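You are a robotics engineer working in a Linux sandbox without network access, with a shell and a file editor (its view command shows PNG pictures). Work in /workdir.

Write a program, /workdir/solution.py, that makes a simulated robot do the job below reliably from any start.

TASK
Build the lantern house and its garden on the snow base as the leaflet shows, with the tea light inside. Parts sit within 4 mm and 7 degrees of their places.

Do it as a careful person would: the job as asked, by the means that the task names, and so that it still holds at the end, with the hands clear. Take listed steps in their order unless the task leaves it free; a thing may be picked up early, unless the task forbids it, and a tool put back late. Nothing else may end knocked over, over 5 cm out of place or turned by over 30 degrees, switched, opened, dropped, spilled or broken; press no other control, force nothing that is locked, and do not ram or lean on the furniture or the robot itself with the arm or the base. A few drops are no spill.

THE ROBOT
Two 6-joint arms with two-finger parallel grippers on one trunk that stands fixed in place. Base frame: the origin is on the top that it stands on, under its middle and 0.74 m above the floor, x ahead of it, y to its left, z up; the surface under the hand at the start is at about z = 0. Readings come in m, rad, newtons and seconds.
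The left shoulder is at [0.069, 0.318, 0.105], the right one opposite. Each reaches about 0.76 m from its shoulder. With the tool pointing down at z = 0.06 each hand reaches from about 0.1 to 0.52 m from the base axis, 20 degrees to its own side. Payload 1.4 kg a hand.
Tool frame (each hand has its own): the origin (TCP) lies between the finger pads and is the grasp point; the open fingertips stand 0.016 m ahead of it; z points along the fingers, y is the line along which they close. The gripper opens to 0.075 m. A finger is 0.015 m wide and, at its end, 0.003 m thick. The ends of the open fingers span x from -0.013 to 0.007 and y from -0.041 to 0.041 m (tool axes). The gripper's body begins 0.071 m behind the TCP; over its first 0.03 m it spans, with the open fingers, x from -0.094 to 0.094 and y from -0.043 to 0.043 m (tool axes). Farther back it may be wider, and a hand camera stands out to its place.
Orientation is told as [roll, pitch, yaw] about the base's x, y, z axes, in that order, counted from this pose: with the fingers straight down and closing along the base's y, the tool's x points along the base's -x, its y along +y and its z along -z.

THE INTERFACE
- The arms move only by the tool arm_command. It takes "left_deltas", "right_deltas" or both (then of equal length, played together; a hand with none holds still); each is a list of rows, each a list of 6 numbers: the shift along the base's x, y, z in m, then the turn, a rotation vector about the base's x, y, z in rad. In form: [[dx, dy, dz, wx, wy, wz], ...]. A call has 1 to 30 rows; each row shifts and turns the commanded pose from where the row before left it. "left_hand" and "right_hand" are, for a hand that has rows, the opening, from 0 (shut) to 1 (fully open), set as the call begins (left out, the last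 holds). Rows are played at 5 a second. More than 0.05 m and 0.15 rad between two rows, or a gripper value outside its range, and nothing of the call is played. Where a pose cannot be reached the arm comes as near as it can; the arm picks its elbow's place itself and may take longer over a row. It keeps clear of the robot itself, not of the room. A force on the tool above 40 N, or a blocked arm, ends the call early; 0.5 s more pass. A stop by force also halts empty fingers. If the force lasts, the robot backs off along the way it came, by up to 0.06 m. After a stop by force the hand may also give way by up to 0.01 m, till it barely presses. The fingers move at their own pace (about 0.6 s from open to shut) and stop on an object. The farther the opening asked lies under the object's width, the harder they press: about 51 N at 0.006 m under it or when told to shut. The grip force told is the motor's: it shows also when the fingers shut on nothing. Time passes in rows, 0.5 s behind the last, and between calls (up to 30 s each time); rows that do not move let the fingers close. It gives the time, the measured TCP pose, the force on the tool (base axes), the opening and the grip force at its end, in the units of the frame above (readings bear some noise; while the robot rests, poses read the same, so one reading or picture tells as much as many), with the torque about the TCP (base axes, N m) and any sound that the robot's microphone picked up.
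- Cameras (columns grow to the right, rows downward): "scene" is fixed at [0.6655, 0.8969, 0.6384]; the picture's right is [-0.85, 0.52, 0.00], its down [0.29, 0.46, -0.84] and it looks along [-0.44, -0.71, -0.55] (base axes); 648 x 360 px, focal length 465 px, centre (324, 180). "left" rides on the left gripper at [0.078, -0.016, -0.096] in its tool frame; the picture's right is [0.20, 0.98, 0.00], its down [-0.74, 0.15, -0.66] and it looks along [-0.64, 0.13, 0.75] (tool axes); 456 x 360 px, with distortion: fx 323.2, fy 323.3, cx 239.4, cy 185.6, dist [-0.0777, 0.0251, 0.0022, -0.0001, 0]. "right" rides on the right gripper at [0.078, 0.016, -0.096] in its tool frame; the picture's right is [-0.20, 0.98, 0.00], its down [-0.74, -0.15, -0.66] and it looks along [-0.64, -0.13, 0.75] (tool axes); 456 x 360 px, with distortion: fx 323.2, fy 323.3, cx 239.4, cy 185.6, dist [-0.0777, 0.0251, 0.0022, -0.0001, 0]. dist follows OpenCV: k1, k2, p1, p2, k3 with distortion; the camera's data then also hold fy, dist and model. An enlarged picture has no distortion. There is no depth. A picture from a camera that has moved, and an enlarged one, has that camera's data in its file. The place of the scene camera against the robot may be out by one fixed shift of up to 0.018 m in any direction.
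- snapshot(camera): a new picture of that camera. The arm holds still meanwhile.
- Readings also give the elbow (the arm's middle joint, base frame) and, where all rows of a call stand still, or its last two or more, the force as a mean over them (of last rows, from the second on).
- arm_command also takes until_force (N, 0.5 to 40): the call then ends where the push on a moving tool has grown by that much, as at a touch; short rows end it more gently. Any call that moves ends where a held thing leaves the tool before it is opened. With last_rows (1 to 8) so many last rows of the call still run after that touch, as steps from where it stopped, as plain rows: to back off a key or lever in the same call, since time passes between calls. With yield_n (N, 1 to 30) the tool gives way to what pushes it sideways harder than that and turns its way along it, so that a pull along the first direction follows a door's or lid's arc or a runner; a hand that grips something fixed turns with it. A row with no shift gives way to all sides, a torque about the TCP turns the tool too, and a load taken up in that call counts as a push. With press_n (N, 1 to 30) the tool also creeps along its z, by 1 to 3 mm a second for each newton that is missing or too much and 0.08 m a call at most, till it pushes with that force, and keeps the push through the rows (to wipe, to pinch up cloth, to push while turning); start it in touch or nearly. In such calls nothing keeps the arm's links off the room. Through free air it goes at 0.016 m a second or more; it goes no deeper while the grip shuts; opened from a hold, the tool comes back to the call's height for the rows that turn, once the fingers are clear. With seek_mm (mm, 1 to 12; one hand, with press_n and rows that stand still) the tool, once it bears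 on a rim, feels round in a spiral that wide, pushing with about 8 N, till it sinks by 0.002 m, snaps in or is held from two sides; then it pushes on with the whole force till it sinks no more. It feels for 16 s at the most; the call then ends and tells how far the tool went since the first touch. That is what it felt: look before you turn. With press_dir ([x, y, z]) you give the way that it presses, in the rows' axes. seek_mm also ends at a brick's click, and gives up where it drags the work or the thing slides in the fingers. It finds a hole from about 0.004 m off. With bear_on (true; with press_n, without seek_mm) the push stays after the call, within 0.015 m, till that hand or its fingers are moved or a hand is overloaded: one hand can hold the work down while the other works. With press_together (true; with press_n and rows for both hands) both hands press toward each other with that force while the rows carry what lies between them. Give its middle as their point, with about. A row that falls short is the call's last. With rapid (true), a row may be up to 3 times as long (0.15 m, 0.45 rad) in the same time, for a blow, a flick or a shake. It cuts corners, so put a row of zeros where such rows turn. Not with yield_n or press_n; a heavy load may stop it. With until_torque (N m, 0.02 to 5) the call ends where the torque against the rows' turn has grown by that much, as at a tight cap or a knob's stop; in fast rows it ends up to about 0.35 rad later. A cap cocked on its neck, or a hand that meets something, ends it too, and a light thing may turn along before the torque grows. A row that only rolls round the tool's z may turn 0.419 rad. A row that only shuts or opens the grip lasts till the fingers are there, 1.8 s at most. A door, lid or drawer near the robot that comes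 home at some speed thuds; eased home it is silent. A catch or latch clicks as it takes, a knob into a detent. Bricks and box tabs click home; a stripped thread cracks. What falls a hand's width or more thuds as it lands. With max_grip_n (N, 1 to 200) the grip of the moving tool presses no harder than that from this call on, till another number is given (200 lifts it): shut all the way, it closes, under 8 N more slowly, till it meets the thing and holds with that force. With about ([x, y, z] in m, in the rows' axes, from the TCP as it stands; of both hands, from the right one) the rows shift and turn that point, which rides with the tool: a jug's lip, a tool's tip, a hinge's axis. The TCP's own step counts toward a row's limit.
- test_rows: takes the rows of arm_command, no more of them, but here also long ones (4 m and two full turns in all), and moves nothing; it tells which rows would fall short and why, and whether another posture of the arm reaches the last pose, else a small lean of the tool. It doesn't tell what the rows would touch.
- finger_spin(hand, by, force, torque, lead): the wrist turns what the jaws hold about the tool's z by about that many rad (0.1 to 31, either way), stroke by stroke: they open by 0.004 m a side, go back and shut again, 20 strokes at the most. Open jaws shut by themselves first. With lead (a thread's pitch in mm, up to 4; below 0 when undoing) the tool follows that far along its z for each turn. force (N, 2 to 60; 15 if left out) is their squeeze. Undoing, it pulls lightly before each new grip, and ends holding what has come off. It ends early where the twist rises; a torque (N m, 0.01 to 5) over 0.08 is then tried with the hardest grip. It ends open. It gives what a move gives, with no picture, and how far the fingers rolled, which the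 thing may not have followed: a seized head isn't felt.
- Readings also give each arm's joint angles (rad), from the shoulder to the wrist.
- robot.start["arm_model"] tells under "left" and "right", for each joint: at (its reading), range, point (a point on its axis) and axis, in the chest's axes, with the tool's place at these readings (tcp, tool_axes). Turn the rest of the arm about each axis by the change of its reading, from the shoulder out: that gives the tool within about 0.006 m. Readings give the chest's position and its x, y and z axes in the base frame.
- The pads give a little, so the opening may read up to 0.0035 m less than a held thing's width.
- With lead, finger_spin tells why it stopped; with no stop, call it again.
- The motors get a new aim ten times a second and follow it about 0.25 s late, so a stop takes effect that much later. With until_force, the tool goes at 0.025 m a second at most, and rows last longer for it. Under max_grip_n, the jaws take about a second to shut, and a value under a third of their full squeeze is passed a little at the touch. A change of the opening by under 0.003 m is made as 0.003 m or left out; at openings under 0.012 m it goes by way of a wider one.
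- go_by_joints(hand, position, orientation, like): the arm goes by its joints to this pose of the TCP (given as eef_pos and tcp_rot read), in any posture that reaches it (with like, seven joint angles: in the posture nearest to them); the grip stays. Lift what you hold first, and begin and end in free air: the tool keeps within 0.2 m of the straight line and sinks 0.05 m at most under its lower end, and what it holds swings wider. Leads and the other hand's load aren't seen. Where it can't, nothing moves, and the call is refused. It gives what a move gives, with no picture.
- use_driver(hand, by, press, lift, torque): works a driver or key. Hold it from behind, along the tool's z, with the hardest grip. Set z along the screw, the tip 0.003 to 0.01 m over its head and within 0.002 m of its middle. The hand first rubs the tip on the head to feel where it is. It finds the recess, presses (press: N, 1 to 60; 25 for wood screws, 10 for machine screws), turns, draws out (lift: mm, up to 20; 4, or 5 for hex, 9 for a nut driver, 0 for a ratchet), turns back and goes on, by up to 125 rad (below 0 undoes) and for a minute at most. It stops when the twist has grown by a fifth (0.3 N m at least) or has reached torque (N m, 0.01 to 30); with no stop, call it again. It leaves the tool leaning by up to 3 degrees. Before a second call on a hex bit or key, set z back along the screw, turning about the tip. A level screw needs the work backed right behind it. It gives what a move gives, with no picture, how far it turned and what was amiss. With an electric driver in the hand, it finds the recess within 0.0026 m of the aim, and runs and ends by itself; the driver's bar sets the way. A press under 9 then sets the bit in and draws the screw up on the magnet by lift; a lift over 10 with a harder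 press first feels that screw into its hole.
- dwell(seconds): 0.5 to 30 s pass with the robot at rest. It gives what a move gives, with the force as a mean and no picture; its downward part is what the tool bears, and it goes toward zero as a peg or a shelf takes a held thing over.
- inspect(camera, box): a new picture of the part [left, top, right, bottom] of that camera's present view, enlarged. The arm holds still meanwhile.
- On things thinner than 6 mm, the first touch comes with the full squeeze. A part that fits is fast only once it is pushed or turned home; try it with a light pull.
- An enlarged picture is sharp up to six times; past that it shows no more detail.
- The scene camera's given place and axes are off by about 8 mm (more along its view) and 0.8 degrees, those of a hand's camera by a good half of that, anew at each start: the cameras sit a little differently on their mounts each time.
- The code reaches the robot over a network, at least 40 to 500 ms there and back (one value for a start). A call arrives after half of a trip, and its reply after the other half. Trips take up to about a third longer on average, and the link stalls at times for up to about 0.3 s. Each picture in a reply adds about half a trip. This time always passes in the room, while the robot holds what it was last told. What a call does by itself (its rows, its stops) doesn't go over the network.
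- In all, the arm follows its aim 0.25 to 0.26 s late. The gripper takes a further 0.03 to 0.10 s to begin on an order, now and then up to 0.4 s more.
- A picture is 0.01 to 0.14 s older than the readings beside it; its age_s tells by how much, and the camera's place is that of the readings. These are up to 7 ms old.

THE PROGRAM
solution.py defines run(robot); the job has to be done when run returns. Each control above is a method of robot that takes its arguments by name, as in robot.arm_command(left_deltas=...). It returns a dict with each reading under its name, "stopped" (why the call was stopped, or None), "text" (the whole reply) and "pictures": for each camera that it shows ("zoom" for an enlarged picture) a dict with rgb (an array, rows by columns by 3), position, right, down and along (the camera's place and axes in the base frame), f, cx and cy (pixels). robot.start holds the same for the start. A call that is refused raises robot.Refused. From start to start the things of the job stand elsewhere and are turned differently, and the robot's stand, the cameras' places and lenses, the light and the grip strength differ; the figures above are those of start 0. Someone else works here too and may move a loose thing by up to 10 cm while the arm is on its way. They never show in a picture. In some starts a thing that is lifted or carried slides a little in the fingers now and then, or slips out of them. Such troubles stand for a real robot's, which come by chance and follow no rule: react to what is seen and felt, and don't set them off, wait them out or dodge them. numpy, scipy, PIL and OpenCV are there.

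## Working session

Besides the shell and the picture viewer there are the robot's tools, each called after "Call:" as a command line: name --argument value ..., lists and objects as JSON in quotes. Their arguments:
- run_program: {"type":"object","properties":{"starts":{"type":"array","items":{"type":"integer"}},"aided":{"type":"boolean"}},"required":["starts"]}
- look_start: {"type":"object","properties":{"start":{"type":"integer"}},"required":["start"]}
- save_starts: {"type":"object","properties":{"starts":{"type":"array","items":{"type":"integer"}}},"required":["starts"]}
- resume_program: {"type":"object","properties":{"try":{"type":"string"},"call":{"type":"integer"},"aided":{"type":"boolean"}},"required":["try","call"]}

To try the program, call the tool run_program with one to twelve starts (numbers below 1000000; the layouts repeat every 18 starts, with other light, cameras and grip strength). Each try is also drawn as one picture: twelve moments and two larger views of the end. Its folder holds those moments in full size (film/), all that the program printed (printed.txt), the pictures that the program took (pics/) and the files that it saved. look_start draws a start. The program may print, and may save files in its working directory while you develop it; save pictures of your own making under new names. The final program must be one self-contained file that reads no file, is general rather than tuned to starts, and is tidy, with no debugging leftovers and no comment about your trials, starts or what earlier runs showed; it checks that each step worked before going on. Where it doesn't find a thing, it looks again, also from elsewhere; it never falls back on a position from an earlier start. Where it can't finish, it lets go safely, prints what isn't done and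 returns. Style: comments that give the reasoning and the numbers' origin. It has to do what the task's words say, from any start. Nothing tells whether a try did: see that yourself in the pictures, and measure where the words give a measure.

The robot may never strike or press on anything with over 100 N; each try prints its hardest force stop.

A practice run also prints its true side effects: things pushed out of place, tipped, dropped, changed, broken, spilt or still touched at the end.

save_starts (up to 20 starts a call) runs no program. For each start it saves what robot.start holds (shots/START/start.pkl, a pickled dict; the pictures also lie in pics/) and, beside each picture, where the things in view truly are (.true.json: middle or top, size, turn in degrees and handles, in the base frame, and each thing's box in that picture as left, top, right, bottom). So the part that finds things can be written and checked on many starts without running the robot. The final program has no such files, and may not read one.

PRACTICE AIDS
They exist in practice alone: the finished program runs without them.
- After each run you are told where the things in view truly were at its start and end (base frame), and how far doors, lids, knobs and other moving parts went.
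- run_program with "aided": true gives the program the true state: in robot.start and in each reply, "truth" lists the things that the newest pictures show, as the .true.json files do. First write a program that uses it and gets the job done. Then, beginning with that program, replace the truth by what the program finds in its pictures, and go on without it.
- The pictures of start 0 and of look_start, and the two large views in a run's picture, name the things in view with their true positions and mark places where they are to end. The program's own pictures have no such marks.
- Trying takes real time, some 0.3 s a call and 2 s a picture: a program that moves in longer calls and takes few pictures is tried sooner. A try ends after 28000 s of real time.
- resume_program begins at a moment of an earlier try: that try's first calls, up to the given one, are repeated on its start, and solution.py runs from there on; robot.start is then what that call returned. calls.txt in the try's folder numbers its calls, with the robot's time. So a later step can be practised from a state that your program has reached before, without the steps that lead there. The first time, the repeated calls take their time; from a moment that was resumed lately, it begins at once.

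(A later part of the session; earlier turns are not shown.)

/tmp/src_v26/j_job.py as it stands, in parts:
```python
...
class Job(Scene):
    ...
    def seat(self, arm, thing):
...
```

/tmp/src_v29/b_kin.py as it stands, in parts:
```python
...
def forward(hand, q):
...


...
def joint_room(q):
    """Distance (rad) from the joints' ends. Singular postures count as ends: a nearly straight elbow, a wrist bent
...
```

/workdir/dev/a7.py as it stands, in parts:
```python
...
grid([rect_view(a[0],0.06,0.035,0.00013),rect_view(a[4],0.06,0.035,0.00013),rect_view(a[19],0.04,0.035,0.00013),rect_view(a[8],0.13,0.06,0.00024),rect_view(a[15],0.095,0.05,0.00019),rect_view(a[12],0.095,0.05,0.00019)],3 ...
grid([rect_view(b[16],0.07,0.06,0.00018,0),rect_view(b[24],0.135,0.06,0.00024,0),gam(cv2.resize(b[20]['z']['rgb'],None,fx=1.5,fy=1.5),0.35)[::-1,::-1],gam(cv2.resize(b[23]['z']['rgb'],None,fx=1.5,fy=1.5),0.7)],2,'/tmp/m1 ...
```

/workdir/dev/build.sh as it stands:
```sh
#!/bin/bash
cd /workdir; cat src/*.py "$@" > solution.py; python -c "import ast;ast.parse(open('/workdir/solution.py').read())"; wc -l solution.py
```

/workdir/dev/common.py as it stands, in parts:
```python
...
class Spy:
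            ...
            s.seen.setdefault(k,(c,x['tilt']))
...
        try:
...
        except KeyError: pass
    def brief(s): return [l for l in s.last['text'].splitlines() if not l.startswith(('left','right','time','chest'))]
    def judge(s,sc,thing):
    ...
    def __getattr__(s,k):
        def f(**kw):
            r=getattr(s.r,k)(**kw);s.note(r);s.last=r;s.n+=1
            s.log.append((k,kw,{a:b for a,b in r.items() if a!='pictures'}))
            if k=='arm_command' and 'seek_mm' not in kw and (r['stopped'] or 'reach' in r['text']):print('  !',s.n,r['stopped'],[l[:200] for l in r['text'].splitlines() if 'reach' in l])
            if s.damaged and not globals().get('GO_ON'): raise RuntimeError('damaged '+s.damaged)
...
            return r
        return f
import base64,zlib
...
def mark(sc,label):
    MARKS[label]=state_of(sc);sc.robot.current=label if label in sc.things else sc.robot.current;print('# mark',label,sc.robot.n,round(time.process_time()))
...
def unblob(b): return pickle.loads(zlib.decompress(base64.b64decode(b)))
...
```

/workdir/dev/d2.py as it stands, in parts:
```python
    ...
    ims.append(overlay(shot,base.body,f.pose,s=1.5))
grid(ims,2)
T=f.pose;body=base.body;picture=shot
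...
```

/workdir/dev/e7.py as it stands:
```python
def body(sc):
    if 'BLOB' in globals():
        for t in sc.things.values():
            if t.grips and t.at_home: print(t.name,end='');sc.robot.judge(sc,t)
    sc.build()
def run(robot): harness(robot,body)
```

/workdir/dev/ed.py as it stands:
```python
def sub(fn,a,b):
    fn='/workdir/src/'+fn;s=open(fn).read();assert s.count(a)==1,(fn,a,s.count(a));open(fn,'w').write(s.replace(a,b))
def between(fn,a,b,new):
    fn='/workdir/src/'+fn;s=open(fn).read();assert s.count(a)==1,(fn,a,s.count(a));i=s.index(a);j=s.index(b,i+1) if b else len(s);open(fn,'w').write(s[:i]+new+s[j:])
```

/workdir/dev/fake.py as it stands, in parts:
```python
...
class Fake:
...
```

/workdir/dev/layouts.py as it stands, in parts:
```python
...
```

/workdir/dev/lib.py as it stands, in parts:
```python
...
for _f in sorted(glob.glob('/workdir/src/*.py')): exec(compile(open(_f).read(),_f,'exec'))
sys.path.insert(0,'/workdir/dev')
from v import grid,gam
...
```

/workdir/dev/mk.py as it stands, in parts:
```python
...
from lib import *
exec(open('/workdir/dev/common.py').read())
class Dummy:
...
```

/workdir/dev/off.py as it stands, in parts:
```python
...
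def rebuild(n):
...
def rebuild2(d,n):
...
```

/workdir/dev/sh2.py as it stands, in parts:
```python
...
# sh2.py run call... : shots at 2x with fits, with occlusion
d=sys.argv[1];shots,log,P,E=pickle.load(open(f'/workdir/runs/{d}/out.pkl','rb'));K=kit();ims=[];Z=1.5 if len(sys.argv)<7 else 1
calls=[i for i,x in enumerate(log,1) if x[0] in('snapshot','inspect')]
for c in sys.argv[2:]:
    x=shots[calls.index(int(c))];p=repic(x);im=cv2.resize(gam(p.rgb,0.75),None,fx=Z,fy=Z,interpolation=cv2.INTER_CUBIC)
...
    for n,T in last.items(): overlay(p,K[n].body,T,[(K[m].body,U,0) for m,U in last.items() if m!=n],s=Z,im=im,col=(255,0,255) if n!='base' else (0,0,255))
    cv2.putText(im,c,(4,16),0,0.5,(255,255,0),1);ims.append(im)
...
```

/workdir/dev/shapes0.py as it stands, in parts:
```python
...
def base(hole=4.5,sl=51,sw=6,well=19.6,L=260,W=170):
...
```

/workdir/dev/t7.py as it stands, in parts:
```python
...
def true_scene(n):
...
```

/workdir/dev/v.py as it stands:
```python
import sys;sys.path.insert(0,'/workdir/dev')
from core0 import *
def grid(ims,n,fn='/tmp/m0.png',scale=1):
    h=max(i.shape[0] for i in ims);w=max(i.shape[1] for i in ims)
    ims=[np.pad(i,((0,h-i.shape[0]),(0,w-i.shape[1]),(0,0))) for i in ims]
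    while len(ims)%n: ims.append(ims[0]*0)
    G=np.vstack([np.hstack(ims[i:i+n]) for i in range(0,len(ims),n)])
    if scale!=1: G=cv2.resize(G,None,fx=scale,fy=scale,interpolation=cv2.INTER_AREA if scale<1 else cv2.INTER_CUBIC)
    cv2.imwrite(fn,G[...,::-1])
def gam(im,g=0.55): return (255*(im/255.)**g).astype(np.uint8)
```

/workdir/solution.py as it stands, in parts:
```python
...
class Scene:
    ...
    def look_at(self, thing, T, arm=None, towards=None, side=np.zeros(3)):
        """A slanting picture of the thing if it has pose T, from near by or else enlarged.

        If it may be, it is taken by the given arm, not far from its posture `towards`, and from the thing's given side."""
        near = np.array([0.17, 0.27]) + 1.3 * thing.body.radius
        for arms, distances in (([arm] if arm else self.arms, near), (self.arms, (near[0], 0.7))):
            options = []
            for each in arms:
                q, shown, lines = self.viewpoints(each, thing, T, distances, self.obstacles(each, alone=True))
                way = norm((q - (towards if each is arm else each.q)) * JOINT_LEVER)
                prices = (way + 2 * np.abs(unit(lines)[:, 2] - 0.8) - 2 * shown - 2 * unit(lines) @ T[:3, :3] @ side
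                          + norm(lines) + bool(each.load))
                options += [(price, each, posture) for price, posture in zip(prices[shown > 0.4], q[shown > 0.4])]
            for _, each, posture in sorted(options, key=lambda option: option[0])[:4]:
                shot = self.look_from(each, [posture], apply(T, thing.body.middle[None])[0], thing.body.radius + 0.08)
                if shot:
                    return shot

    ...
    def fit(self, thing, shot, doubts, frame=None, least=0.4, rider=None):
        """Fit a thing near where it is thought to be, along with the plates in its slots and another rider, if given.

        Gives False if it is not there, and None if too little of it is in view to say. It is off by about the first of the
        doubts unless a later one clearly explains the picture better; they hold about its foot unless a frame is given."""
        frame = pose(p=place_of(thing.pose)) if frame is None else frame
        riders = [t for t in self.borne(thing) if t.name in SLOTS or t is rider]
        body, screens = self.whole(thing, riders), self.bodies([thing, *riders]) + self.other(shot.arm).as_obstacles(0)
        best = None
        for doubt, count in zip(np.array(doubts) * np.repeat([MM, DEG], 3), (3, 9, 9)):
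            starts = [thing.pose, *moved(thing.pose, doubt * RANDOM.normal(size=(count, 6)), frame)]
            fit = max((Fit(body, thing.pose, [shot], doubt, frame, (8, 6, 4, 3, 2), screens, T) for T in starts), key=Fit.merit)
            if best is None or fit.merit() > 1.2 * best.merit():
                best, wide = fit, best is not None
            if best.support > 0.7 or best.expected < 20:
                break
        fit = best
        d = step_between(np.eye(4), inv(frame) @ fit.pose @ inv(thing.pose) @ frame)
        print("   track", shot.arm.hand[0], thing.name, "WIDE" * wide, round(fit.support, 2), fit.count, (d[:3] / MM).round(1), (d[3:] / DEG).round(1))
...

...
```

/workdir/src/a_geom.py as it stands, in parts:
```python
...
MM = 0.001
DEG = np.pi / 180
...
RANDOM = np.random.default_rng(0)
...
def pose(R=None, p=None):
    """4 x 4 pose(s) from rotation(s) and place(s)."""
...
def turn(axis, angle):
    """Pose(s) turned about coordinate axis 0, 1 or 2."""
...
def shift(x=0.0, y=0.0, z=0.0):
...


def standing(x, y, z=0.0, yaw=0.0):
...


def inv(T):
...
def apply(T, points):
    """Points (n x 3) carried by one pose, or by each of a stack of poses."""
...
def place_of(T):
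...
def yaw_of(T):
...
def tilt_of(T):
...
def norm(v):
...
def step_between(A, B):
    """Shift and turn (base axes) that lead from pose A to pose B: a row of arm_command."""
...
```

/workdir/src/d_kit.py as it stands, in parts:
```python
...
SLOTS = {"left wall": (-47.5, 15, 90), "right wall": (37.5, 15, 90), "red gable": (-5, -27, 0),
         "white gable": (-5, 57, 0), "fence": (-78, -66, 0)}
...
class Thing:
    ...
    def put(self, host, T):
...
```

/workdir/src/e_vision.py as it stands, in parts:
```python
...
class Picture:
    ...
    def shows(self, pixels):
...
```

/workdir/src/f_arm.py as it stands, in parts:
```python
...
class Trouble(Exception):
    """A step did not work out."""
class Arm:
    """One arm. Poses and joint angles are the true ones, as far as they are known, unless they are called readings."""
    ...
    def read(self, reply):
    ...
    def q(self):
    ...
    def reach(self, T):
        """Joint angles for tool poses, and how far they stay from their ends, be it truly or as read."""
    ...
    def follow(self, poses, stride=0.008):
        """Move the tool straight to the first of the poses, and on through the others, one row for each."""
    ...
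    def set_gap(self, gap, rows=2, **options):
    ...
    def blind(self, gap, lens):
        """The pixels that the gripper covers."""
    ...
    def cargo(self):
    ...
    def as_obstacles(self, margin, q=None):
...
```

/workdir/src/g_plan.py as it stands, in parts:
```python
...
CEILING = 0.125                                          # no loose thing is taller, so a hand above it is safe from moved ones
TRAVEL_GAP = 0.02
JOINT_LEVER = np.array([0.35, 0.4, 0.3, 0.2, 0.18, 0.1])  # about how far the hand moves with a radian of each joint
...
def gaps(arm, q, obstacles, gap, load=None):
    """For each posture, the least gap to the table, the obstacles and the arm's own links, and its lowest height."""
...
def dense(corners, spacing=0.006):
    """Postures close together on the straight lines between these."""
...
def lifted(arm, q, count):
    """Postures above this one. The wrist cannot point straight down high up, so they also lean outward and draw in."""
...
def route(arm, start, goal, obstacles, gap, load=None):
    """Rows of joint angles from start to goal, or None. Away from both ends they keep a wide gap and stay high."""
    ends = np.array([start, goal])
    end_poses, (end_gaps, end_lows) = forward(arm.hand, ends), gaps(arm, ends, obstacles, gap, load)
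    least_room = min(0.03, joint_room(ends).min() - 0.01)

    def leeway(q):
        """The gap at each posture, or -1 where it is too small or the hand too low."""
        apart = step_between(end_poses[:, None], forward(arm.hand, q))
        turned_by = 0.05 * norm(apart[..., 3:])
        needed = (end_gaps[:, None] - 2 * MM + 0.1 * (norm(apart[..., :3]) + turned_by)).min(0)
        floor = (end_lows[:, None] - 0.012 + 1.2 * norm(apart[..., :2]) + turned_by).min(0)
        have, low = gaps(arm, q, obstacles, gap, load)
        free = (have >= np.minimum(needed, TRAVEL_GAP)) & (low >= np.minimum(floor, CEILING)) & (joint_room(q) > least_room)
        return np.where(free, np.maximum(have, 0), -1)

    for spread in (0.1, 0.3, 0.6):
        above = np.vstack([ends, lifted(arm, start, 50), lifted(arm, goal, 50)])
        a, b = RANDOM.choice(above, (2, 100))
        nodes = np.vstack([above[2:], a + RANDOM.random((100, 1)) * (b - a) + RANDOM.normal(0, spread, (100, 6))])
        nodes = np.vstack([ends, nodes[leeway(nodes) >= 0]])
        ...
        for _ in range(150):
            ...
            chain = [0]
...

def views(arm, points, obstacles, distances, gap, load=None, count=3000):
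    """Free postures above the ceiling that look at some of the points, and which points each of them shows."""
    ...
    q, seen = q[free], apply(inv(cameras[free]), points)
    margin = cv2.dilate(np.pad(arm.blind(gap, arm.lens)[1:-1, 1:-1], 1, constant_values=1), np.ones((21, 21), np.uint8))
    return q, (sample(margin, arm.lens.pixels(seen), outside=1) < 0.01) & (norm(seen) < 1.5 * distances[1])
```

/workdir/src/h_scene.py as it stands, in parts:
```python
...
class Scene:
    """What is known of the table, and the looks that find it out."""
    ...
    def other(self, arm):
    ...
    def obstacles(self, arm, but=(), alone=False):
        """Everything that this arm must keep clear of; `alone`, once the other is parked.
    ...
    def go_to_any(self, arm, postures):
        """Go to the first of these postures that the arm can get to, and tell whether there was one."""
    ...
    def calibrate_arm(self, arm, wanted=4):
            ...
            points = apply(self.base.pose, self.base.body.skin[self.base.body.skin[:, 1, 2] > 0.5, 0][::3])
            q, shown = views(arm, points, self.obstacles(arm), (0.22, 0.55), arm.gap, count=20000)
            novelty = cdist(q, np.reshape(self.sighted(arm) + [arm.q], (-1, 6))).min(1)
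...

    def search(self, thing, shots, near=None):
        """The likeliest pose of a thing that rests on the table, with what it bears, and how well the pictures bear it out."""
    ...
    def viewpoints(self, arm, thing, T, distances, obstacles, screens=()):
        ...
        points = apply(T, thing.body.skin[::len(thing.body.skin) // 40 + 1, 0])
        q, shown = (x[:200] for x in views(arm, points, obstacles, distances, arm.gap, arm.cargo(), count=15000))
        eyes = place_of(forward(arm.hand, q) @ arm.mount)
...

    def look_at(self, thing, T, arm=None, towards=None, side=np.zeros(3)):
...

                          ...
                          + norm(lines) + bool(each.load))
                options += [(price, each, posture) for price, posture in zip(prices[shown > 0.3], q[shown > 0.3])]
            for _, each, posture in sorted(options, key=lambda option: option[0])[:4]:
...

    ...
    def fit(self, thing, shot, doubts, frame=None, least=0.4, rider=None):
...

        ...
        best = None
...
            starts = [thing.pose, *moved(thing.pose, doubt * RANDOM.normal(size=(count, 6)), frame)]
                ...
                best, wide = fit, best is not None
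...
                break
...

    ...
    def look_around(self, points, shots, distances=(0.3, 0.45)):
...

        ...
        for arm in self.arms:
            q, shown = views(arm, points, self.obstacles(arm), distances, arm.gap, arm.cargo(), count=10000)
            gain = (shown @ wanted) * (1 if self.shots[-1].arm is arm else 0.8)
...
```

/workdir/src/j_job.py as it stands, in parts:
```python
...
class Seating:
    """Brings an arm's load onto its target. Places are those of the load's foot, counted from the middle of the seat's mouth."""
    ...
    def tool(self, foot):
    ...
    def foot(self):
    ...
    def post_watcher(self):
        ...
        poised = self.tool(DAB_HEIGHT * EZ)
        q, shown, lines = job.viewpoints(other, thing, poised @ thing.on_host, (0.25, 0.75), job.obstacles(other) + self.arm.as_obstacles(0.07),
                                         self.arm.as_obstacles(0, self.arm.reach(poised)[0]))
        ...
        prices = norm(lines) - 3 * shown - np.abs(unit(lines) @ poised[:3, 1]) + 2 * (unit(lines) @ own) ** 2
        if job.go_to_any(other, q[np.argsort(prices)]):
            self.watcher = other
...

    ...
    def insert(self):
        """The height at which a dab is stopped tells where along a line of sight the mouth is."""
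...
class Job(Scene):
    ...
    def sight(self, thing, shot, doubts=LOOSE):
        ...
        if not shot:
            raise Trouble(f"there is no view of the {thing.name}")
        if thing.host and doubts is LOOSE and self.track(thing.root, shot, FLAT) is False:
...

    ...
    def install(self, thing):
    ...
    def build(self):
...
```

```bash
cd /workdir/dev; cat > /tmp/p2.py <<'E'
import sys;sys.path.insert(0,'/workdir/dev')
from ed import *
sub('h_scene.py','for doubt, count in zip(np.array(doubts) * np.repeat([MM, DEG], 3), (3, 9, 9)):','for doubt, count, enough in zip(np.array(doubts) * np.repeat([MM, DEG], 3), (3, 9, 9), (0.7, least, 0)):')
sub('h_scene.py','if best.support > 0.7 or best.expected < 20:','if best.support > enough or best.expected < 20:')
sub('h_scene.py','zip(prices[shown > 0.4], q[shown > 0.4])','zip(prices[shown > 0.3], q[shown > 0.3])')
s=open('/workdir/dev/common.py').read()
s=s.replace("    def brief(s):","""    def compare(s,se):
        try:
            th,sc=se.thing,se.job;b=s.truth['base'][0];B=standing(*b['centre'][:2],0,b['yaw']*DEG);G=B@inv(sc.base.pose)
            g=apply(G@th.pose,(th.body.middle*[0,0,1])[None])[0];S=(G@se.seat.pose)[:3,:3]
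            x=min(s.truth['wall' if 'wall' in th.name else th.name],key=lambda x:norm(x['centre']-g))
            print('   = foot',(se.foot()/MM).round(1),'true-est',((x['centre']-g)@S/MM).round(),'tilt',x['tilt'],round(tilt_of(th.pose)/DEG,1))
        except KeyError: pass
    def brief(s):""")
s=s.replace("            return r\n        return f","            if s.n-s.__dict__.get('since',s.n)>150: raise RuntimeError('too long')\n            return r\n        return f")
s=s.replace("print('# mark',label,sc.robot.n)","print('# mark',label,sc.robot.n,round(time.process_time()))\n    if label in sc.things: sc.robot.since=sc.robot.n")
open('/workdir/dev/common.py','w').write(s)
s=open('/workdir/dev/sh2.py').read().replace("last={n:T for n,T,s in x[10]}","last={n:p.pose@T for n,T,s in x[10]}").replace("fx=1.5,fy=1.5","fx=Z,fy=Z").replace("s=1.5","s=Z").replace("grid(ims,2)","grid(ims,2 if Z>1 else 3)").replace("ims=[]\n","ims=[];Z=1.5 if len(sys.argv)<7 else 1\n")
open('/workdir/dev/sh2.py','w').write(s)
E
python /tmp/p2.py; cat > dry.py <<'E'
# whole motion logic on a kinematic stand-in with true poses
from t7 import *
import io,contextlib,re
mark=lambda sc,l: print('#',l) if l in sc.things else 0
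import lib;lib.mark=mark
Fake.judge=lambda *a:0
def look(self,arm,*w): self.shots.append(type('S',(),dict(arm=arm))());return True
Scene.look=look;Job.sight=lambda s,t,shot,*a: shot or (_ for _ in ()).throw(Trouble('no view of '+t.name));Job.sight_face=lambda s,t:0
Seating.sight=lambda s,*a:True
def down(s): s.arm.follow([s.tool(s.bottom)]);return True
Seating.insert=Seating.lay=down;Arm.holds=lambda s,w:True
_sg=Arm.set_gap
def sg(s,g,rows=2,**o): _sg(s,max(g,0.005),rows)
Arm.set_gap=sg
_r=lib.route;fails=[0,0]
def rt(*a):
    t=time.time();r=_r(*a);fails[r is None]+=1
    if r is None: print('noroute');pickle.dump((a[0].hand,a[0].errors,a[1:]),open(f'/tmp/noroute_{n}_{fails[1]}.pkl','wb'))
    return r
lib.route=rt
for n in [int(x) for x in sys.argv[1:]] or range(18):
    sc=true_scene(n);sc.__class__=Job;sc.robot=sc.arms[0].robot;t0=time.time();fails[:]=0,0
    for a in sc.arms: a.command=a.reading;sc.robot.T[a.hand]=a.reading
    for a in sc.arms: a.set_gap(0.075)
    for t in sc.things.values():
        if t.name in SLOTS and t.name!='star': t.put(sc.things['rack'],t.pose)
    f=io.StringIO()
    with contextlib.redirect_stdout(f):
        try: sc.build()
        except Trouble as e: print('TROUBLE',e)
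    txt=f.getvalue();open(f'/tmp/dry_{n}.txt','w').write(txt);out=[]
    for sec in txt.split('# ')[1:]:
        name=sec.split('\n')[0];w=re.findall(r'watch (\d+) ([\d.]+) ([\d.]+) \[(.*)\] (\S+)',sec);notes=[l for l in sec.split('\n') if 'trying' in l or 'TROUBLE' in l or l=='noroute']
        if not w: notes.append('NOWATCH')
        notes+=[f'w {x[1]} d{x[2]} cos{x[4]}' for x in w if float(x[1])<0.6 or abs(float(x[4]))>0.7]
        if sec.count('sits')>1: notes.append(f'x{sec.count("sits")}')
        if notes: out.append(name+': '+', '.join(notes)+';')
    print(n,'rows',sc.robot.rows,fails,round(time.time()-t0),*out,flush=True)
E
(timeout 560 python dry.py 0 1 2 3 4 > /tmp/d1.txt 2>&1 &  timeout 560 python dry.py 5 7 9 11 15 > /tmp/d2.txt 2>&1; wait); cat /tmp/d1.txt /tmp/d2.txt | cut -c1-700
```

```text
0 rows 2199 [77, 4] 89 roof: w 1.0 d0.39 cos0.74; small tree: noroute, the left arm finds no free way; trying again, noroute, the left arm finds no free way; trying again, noroute, the left arm finds no free way; trying again, noroute, the left arm finds no free way; trying again, w 0.49 d0.3 cos0.43, w 0.81 d0.51 cos0.74, x3; snowman: w 0.78 d0.46 cos0.78;
1 rows 1984 [66, 0] 46 tall tree: w 0.22 d0.41 cos0.08; small tree: w 0.43 d0.47 cos0.66; snowman: w 0.78 d0.41 cos0.85;
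2 rows 2466 [77, 4] 96 right wall: w 0.95 d0.46 cos0.76; tall tree: noroute, the left arm finds no free way; trying again, noroute, the left arm finds no free way; trying again, x2; small tree: w 0.57 d0.34 cos0.35; star: noroute, the left arm finds no free way; trying again; snowman: noroute, the left arm finds no free way; trying again, w 0.52 d0.37 cos0.31; fence: w 0.92 d0.5 cos0.9, x2;
3 rows 2065 [69, 1] 84 tea light: w 0.78 d0.4 cos0.88; tall tree: noroute, the left arm finds no free way; trying again, x2; star: NOWATCH; snowman: w 0.45 d0.33 cos0.07; hat: w 0.82 d0.37 cos0.79;
4 rows 1857 [59, 1] 60 right wall: NOWATCH; red gable: NOWATCH; chimney: NOWATCH; tall tree: noroute, the right arm finds no free way; trying again, NOWATCH; small tree: w 0.59 d0.35 cos0.46;
5 rows 1024 [37, 9] 76 white gable: w 0.98 d0.43 cos0.84; tall tree: noroute, the left arm finds no free way; trying again, noroute, the left arm finds no free way; trying again, noroute, the left arm finds no free way; trying again, noroute, the left arm finds no free way; trying again, noroute, the left arm finds no free way; trying again, noroute, the left arm finds no free way; trying again, noroute, the left arm finds no free way; trying again, noroute, the left arm finds no free way; trying again, noroute, the left arm finds no free way; trying again, TROUBLE the tall tree is not in its place, NOWATCH;
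7 rows 2232 [73, 9] 108 tall tree: noroute, the right arm finds no free way; trying again, noroute, the right arm finds no free way; trying again, noroute, the right arm finds no free way; trying again, noroute, the right arm finds no free way; trying again, noroute, the right arm finds no free way; trying again, w 0.0 d0.46 cos0.25, w 0.18 d0.53 cos0.32, x2; snowman: noroute, the right arm finds no free way; trying again, noroute, the right arm finds no free way; trying again, noroute, the right arm finds no free way; trying again, noroute, the right arm finds no free way; trying again; hat: w 1.0 d0.47 cos0.83;
9 rows 1932 [60, 1] 59 right wall: NOWATCH; tall tree: NOWATCH; star: NOWATCH; snowman: noroute, the right arm finds no free way; trying again, w 0.82 d0.33 cos0.74;
11 rows 2383 [79, 8] 185 left wall: w 0.92 d0.43 cos0.75; tall tree: noroute, the left arm finds no free way; trying again, noroute, the left arm finds no free way; trying again, noroute, the left arm finds no free way; trying again, noroute, the left arm finds no free way; trying again, x2; small tree: w 0.43 d0.49 cos0.21; star: noroute, the left arm finds no free way; trying again, noroute, the left arm finds no free way; trying again; snowman: noroute, the left arm finds no free way; trying again, noroute, the left arm finds no free way; trying again, x3;
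15 rows 2114 [69, 1] 48 tall tree: noroute, the left arm finds no free way; trying again, x2; star: NOWATCH;
```

```bash
cd /workdir/dev; cat > rt.py <<'E'
from lib import *
from fake import Fake
R=Fake(0)
def load(fn):
    hand,err,a=pickle.load(open(fn,'rb'));arm=Arm(R,hand);arm.errors=err;return (arm,)+a
if __name__=='__main__':
  for fn in sorted(glob.glob('/tmp/noroute_*.pkl'))[::2]:
    arm,start,goal,obs,gap,ld=load(fn)
    ends=np.array([start,goal]);g,lo=gaps(arm,ends,obs,gap,ld);out=[]
    for e in ends:
        L=lifted(arm,e,200);h,l=gaps(arm,L,obs,gap,ld)
        T=forward(arm.hand,e);up=np.array([shift(z=z)@T for z in (0.01,0.02,0.04,0.06)]);q,room=arm.reach(up);hu=gaps(arm,q,obs,gap,ld)[0]
        out.append(f'z{T[2,3]:.2f} room{joint_room(e):.2f} lift {len(L)} ok {(h>0.015).sum()} up {np.round(np.where(room>0.03,hu,-0.099)/MM).astype(int)}')
    print(fn[13:-4],ld is not None,(g/MM).round(),(lo/MM).round(),*out,np.abs(start-goal).max().round(1))
E
python rt.py
```

```text
0_1 True [33. 18.] [28. 38.] z0.06 room0.47 lift 112 ok 105 up [40 40 40 40] z0.07 room0.36 lift 81 ok 80 up [24 23 34 40] 2.0
0_3 True [12. 18.] [38. 38.] z0.07 room0.28 lift 124 ok 90 up [ 14  17  29 -99] z0.07 room0.34 lift 78 ok 78 up [24 23 34 40] 0.8
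11_1 True [28. 14.] [28. 38.] z0.06 room0.39 lift 158 ok 124 up [34 37 40 40] z0.07 room0.47 lift 121 ok 116 up [12 12 26 39] 3.1
11_3 True [28. 15.] [28. 38.] z0.06 room0.39 lift 162 ok 126 up [34 37 40 40] z0.07 room0.32 lift 70 ok 62 up [12 12 26 39] 3.4
11_5 True [18. 18.] [34. 38.] z0.14 room0.24 lift 112 ok 112 up [ 27  36  40 -99] z0.14 room0.17 lift 21 ok 21 up [ 25  25 -99 -99] 2.0
11_7 True [33. 18.] [29. 35.] z0.06 room0.42 lift 182 ok 174 up [39 40 40 40] z0.07 room0.23 lift 109 ok 94 up [20 21 31 40] 1.4
15_1 True [18. 15.] [38. 38.] z0.07 room0.39 lift 155 ok 137 up [16 16 29 40] z0.07 room0.47 lift 149 ok 146 up [12 12 26 39] 3.2
2_2 True [33. 15.] [28. 38.] z0.06 room0.49 lift 152 ok 152 up [40 40 40 40] z0.07 room0.42 lift 134 ok 130 up [12 12 26 40] 1.3
2_4 True [21. 18.] [28. 38.] z0.06 room0.29 lift 123 ok 123 up [19 19 22 31] z0.07 room0.43 lift 142 ok 125 up [19 21 31 40] 3.3
4_1 True [33. 15.] [28. 38.] z0.06 room0.36 lift 154 ok 154 up [40 40 40 40] z0.07 room0.20 lift 128 ok 94 up [ 12  12  25 -99] 2.8
5_2 True [24. 14.] [28. 38.] z0.06 room0.48 lift 166 ok 166 up [31 38 40 40] z0.07 room0.43 lift 138 ok 116 up [12 12 26 39] 0.8
5_4 True [24. 14.] [28. 38.] z0.06 room0.48 lift 165 ok 165 up [31 38 40 40] z0.07 room0.43 lift 139 ok 122 up [12 12 26 39] 0.9
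5_6 True [24. 14.] [28. 38.] z0.06 room0.48 lift 163 ok 163 up [31 38 40 40] z0.07 room0.43 lift 147 ok 125 up [12 12 26 39] 0.9
5_8 True [24. 14.] [28. 38.] z0.06 room0.48 lift 170 ok 170 up [31 38 40 40] z0.07 room0.43 lift 154 ok 138 up [12 12 26 39] 0.9
7_1 True [33. 14.] [28. 38.] z0.06 room0.40 lift 177 ok 177 up [40 40 40 40] z0.07 room0.35 lift 144 ok 116 up [12 12 26 39] 3.0
7_3 True [33. 14.] [28. 38.] z0.06 room0.40 lift 178 ok 178 up [40 40 40 40] z0.07 room0.36 lift 148 ok 114 up [12 12 26 39] 2.9
7_5 True [33. 14.] [28. 38.] z0.06 room0.40 lift 174 ok 174 up [40 40 40 40] z0.07 room0.36 lift 133 ok 116 up [12 12 26 39] 2.9
7_7 True [ 8. 18.] [28. 38.] z0.06 room0.19 lift 26 ok 0 up [  7   6 -99 -99] z0.07 room0.41 lift 88 ok 88 up [20 21 31 40] 0.9
7_9 True [ 8. 18.] [28. 38.] z0.06 room0.19 lift 23 ok 0 up [  7   6 -99 -99] z0.07 room0.41 lift 89 ok 89 up [20 21 31 40] 0.9
```

```bash
cd /workdir/dev; cat > /tmp/p3.py <<'E'
import sys;sys.path.insert(0,'/workdir/dev')
from ed import *
between('g_plan.py','    """Rows of joint angles from start to goal, or None.','        above = np.vstack([ends, lifted','''    """Rows of joint angles from start to goal, or None.

    Away from both ends they keep a wide gap and stay high; where that finds no way, a smaller `share` of both will do."""
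    ends = np.array([start, goal])
    end_poses, (end_gaps, end_lows) = forward(arm.hand, ends), gaps(arm, ends, obstacles, gap, load)
    least_room = min(0.03, joint_room(ends).min() - 0.01)

    def leeway(q):
        """The gap at each posture, or -1 where it is too small or the hand too low."""
        apart = step_between(end_poses[:, None], forward(arm.hand, q))
        turned_by = 0.05 * norm(apart[..., 3:])
        needed = (np.minimum(end_gaps, share * end_gaps)[:, None] - 2 * MM + 0.1 * share * (norm(apart[..., :3]) + turned_by)).min(0)
        floor = (end_lows[:, None] - 0.012 + share * (1.2 * norm(apart[..., :2]) + turned_by)).min(0)
        have, low = gaps(arm, q, obstacles, gap, load)
        free = (have >= np.minimum(needed, TRAVEL_GAP)) & (low >= np.minimum(floor, CEILING)) & (joint_room(q) > least_room)
        return np.where(free, np.maximum(have, 0), -1)

    for spread, share in ((0.1, 0.85), (0.3, 0.7), (0.2, 0.55), (0.6, 0.55), (0.3, 0.4)):
''')
sub('j_job.py','''        if job.go_to_any(other, q[np.argsort(prices)]):''','''        if not len(q): print("  nowatch", other.hand)
        if job.go_to_any(other, q[np.argsort(prices)]):''')
E
python /tmp/p3.py; python - <<'E'
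from rt import *
for fn in sorted(glob.glob('/tmp/noroute_*.pkl'))[::2]:
    a=load(fn);t=time.time();r=[route(*a) for _ in range(3)]
    print(fn[13:-4],[None if x is None else (len(x),round(gaps(a[0],dense(x),*a[3:])[0].min()/MM)) for x in r],round((time.time()-t)/3,1))
E
rm /tmp/noroute*; timeout 300 python dry.py 4; grep -B3 nowatch /tmp/dry_4.txt
```

```text
0_1 [(28, 18), (28, 18), (27, 18)] 5.8
0_3 [(22, 14), (21, 11), (24, 11)] 2.9
11_1 [(57, 12), (52, 12), None] 12.5
11_3 [(54, 11), (53, 11), (56, 13)] 4.8
11_5 [(28, 17), (27, 18), (29, 13)] 6.2
11_7 [(23, 18), (25, 18), (22, 18)] 1.6
15_1 [None, None, None] 11.0
2_2 [(27, 11), (25, 10), (29, 5)] 6.9
2_4 [(36, 18), (38, 17), (34, 18)] 1.6
4_1 [(46, 14), (45, 15), (41, 14)] 1.4
5_2 [(20, 10), (19, 13), (18, 11)] 4.0
5_4 [(19, 12), (21, 11), (19, 14)] 4.9
5_6 [(18, 12), (18, 12), None] 4.3
5_8 [(19, 14), (25, 11), (19, 12)] 4.9
7_1 [(49, 14), (49, 14), (50, 11)] 2.5
7_3 [(50, 14), (46, 14), (43, 14)] 3.5
7_5 [(47, 13), (47, 14), (45, 13)] 5.3
7_7 [(21, 6), (16, 11), (15, 13)] 1.2
7_9 [(15, 13), (23, 10), (16, 11)] 0.9
4 rows 1953 [61, 0] 39 right wall: NOWATCH; red gable: NOWATCH; chimney: w 0.28 d0.42 cos0.49; tall tree: NOWATCH;
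  plan left 2.0 0 -30 
  plan left 2.0 0 -30 
  grip [ 0. -0. -0.  0. -0. -0.] gap 5.0 5.0
  nowatch right
--
  plan left 2.2 0 -20 
  plan left 2.2 0 -20 
  grip [ 0. -0. -0.  0. -0. -0.] gap 5.0 5.0
  nowatch right
--
  plan right 2.5 0 15 
  plan right 2.5 0 15 
  grip [-0.  0.  0.  0.  0. -0.] gap 5.0 44.0
  nowatch left
```

```bash
cd /workdir/dev; cat > dbg1.py <<'E'
import sys;sys.argv=['x','99']
src=open('dry.py').read().split('for n in [int')[0];exec(src)
n=4;sc=true_scene(n);sc.__class__=Job;sc.robot=sc.arms[0].robot
for a in sc.arms: a.command=a.reading;sc.robot.T[a.hand]=a.reading
for a in sc.arms: a.set_gap(0.075)
for t in sc.things.values():
    if t.name in SLOTS: t.put(sc.things['rack'],t.pose)
_v=lib.views
def vv(arm, points, obstacles, distances, gap, load=None, count=3000):
    r=_v(arm,points,obstacles,distances,gap,load,count)
    if distances[1]==0.75:
        print('views',arm.hand,len(r[0]),len(_v(arm,points,obstacles[:-2],distances,gap,load,count)[0]),len(_v(arm,points,[],distances,gap,load,count)[0]),'cur gap',gaps(arm,arm.q[None],obstacles,gap)[0],[round(gaps(arm,arm.q[None],[o],gap)[0][0],3) for o in obstacles[-2:]], sc.other(arm).q)
    return r
lib.views=vv
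for k in ('tea light','left wall','right wall','red gable'): sc.install(sc.things[k])
E
python dbg1.py | grep -v "plan\|grip\|sits"
```

```text
views left 7 44 297 cur gap [0.04] [np.float64(0.04), np.float64(0.04)] [ 0.9449  0.2568  1.8028  1.0602  1.7439 -1.6969]
  watch 7 0.73 0.47 [-0.61 -0.58 -0.54] 0.07
views right 6 58 230 cur gap [0.04] [np.float64(0.04), np.float64(0.04)] [0.9041 0.4998 1.2863 1.1958 1.7792 0.9093]
  watch 6 0.98 0.4 [ 0.14 -0.82 -0.56] 0.64
views right 0 5 189 cur gap [0.04] [np.float64(0.04), np.float64(0.04)] [1.0972 0.7009 1.0001 1.1936 2.0374 1.06  ]
  nowatch right
views right 1 12 182 cur gap [0.04] [np.float64(0.04), np.float64(0.04)] [ 1.0292  0.4406  1.2168  1.1782  1.4001 -0.4933]
  watch 1 0.98 0.38 [-0.92 -0.37 -0.13] -0.06
```

```bash
cd /workdir/dev; cat > /tmp/p4.py <<'E'
import sys;sys.path.insert(0,'/workdir/dev')
from ed import *
between('g_plan.py','def views(','    have, low = gaps(arm, q, obstacles, gap, load)\n    free = (have > TRAVEL_GAP)','''def views(arm, points, obstacles, distances):
    """Free postures above the ceiling that look at some of the points, and which points each of them shows."""
    count = 60000
    azimuth, roll, tilt, distance, up, aside = RANDOM.uniform([0, 0, 0.1, distances[0], 0, -0.2],
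                                                              [2 * np.pi, 2 * np.pi, 1.15, distances[1], 0.35, 0.2], (count, 6)).T
    cameras = (pose(p=RANDOM.choice(points, count)) @ turn(2, azimuth) @ turn(1, np.pi - tilt) @ turn(2, roll)
               @ shift(z=-distance) @ turn(0, -up) @ turn(1, aside))
    q, room = arm.reach(cameras @ inv(arm.mount))
    q, cameras = q[room > 0.1][:800], cameras[room > 0.1][:800]
''')
sub('g_plan.py','''    have, low = gaps(arm, q, obstacles, gap, load)
    free = (have > TRAVEL_GAP)''','''    have, low = gaps(arm, q, obstacles, arm.gap, arm.cargo())
    free = (have > TRAVEL_GAP)''')
sub('g_plan.py','arm.blind(gap, arm.lens)','arm.blind(arm.gap, arm.lens)')
sub('h_scene.py','(0.22, 0.55), arm.gap, count=20000)','(0.22, 0.55))')
sub('h_scene.py','distances, arm.gap, arm.cargo(), count=15000))','distances))')
sub('h_scene.py','distances, arm.gap, arm.cargo(), count=10000)','distances)')
sub('j_job.py','self.arm.as_obstacles(0.07)','self.arm.as_obstacles(0.035)')
s=open('dry.py').read().replace("    if r is None: print('noroute');pickle.dump((a[0].hand,a[0].errors,a[1:]),open(f'/tmp/noroute_{n}_{fails[1]}.pkl','wb'))",
"    if r is None: print('noroute')\n    if r is None or time.time()-t>1.5: pickle.dump((a[0].hand,a[0].errors,a[1:]),open(f'/tmp/noroute_{n}_{sum(fails)}.pkl','wb'))")
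open('dry.py','w').write(s)
E
python /tmp/p4.py; (timeout 500 python dry.py 2 4 15 > /tmp/d1.txt 2>&1 &  timeout 500 python dry.py 7 11 > /tmp/d2.txt 2>&1; wait); cat /tmp/d1.txt /tmp/d2.txt | cut -c1-600; ls /tmp/noroute* | wc -l
```

```text
2 rows 2539 [77, 2] 123 right wall: w 0.95 d0.35 cos0.73; tall tree: noroute, the left arm finds no free way; trying again, noroute, the left arm finds no free way; trying again, x2; small tree: w 0.54 d0.3 cos0.49; snowman: w 0.57 d0.37 cos0.33; fence: w 0.95 d0.37 cos0.87, x2;
4 rows 2086 [66, 0] 99 tall tree: w 0.35 d0.39 cos0.25;
15 rows 2133 [71, 1] 71 tall tree: x2; star: noroute;
7 rows 2054 [67, 0] 62 tall tree: w 0.55 d0.45 cos0.4; small tree: w 0.81 d0.34 cos0.73; hat: w 0.87 d0.36 cos0.74;
11 rows 2245 [73, 0] 165 small tree: w 0.49 d0.42 cos0.31; snowman: x3;
29
```

```bash
cd /workdir/dev; cat > rb.py <<'E'
from rt import *
import lib
res=[]
for fn in sorted(glob.glob('/tmp/noroute_*.pkl')):
    a=load(fn);t=time.time();x=lib.route(*a)
    res.append((fn[13:-4],None if x is None else (len(x),round(gaps(a[0],dense(x),*a[3:])[0].min()/MM)),round(time.time()-t,1)))
print(*[f'{a}:{b}:{c}' for a,b,c in res]);print('fail',sum(b is None for a,b,c in res),'time',round(sum(c for a,b,c in res)),'rows',np.mean([b[0] for a,b,c in res if b]))
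E
python rb.py; cat > /tmp/p5.py <<'E'
import sys;sys.path.insert(0,'/workdir/dev')
from ed import *
between('g_plan.py','        lengths, checked = cdist(','            else:\n                path = dense(nodes[chain])','''        lengths, checked = cdist(nodes * JOINT_LEVER, nodes * JOINT_LEVER) + 0.01, np.zeros((len(nodes),) * 2, bool)
        for _ in range(120):
            following = dijkstra(lengths, indices=1, return_predecessors=True)[1]
            chain = [0]
            while following[chain[-1]] >= 0:
                chain.append(following[chain[-1]])
            if chain[-1] != 1:
                break
            for i, j in zip(chain, chain[1:]):
                blocked = [] if checked[i, j] else leeway(dense(nodes[[i, j]], 0.012)) < 0
                if any(blocked):
                    lengths[i, j] = lengths[j, i] = np.inf
                    near = i if blocked.argmax() <= blocked[::-1].argmax() else j
                    lengths[near, ~checked[near]] *= 1.25     # other ways from beside an obstacle are likely to meet it too
                    lengths[:, near] = lengths[near]
                    break
                checked[i, j] = checked[j, i] = True
''')
E
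python /tmp/p5.py; python rb.py
```

```text
11_39:(53, 11):4.6 11_4:(18, 20):1.1 11_49:(28, 18):4.8 11_60:(30, 18):4.6 11_65:(22, 16):1.4 15_18:(17, 8):0.9 15_43:(47, 11):4.7 15_54:(35, 22):5.0 2_39:None:11.4 2_4:(23, 18):4.7 2_40:(29, 11):10.6 2_41:(26, 7):10.8 2_49:(57, 14):4.2 2_51:(38, 11):6.3 2_56:(27, 18):4.9 2_61:(34, 18):1.2 2_71:(25, 16):1.9 4_18:(16, 8):0.8 4_19:(28, 23):1.9 4_20:(29, 27):1.8 4_33:(50, 16):0.6 4_38:(44, 13):1.2 4_39:(28, 25):1.4 4_40:(29, 22):0.7 4_48:(36, 18):5.1 4_53:(29, 18):0.6 4_60:(29, 22):2.4 7_38:(44, 12):1.6 7_48:(35, 18):1.4
fail 1 time 103 rows 32.357142857142854
11_39:(53, 12):1.4 11_4:(18, 20):0.5 11_49:(33, 18):2.7 11_60:(33, 18):0.8 11_65:(21, 16):0.7 15_18:(18, 8):0.4 15_43:(44, 12):1.5 15_54:None:6.2 2_39:(22, 15):1.0 2_4:(24, 15):0.2 2_40:(21, 14):1.5 2_41:(21, 14):1.1 2_49:(56, 18):0.4 2_51:(36, 12):0.9 2_56:(25, 18):0.7 2_61:(36, 18):0.8 2_71:(26, 16):0.7 4_18:(18, 8):0.3 4_19:(28, 25):1.6 4_20:(23, 26):1.4 4_33:(47, 16):1.3 4_38:(43, 14):0.5 4_39:(30, 26):1.7 4_40:(25, 25):1.0 4_48:(34, 18):0.7 4_53:(30, 18):0.4 4_60:(25, 23):0.7 7_38:(49, 14):0.9 7_48:(31, 18):0.7
fail 1 time 33 rows 31.071428571428573
```

```bash
cd /workdir/dev; rm -f /tmp/noroute*; cat > lf.py <<'E'
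from off import *
sc=rebuild2('029_start22',22);first=sc.leaflet.pose
for t in sc.things.values():
    if t.name not in('base','leaflet'): t.host,t.on_host=None,None
for k in range(3):
    t=time.time();T,s=sc.search(sc.leaflet,sc.shots[:14]);print(place_of(T).round(3),round(yaw_of(T)/DEG),round(s,2),round(time.time()-t,1))
for n in range(0,18,2):
    sc,P=rebuild(n)
    for s in sc.shots: s.robot_lumps=[]
    T,s=sc.search(sc.leaflet,sc.shots[:14]);print(n,(place_of(T)-P['leaflet'][0])[:2].round(3) if 'leaflet' in P else place_of(T).round(3),round(s,2),(place_of(sc.leaflet.pose)-place_of(T)).round(3))
E
timeout 400 python lf.py; cd ..; dev/build.sh dev/common.py dev/e7.py
```

```text
[ 0.64  -0.071  0.012] -92 0.29 2.8
[ 0.64  -0.071  0.012] -92 0.28 2.7
[ 0.64  -0.071  0.012] -92 0.29 2.6
0 [0.003 0.001] 0.32 [-0.001 -0.     0.004]
2 [ 0.002 -0.001] 0.24 [-0.009 -0.004  0.012]
4 [-0.003 -0.003] 0.29 [-0.007  0.002  0.005]
6 [-0.004  0.004] 0.4 [-0.004  0.002  0.004]
8 [-0.006 -0.002] 0.3 [-0.004  0.002  0.005]
10 [-0.006 -0.004] 0.32 [-0.004  0.001  0.002]
12 [-0.005  0.001] 0.37 [-0.007  0.085 -0.006]
14 [-0.002 -0.   ] 0.37 [-0.007 -0.005  0.004]
16 [-0.006 -0.001] 0.34 [-0.004  0.     0.002]
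2123 solution.py
```

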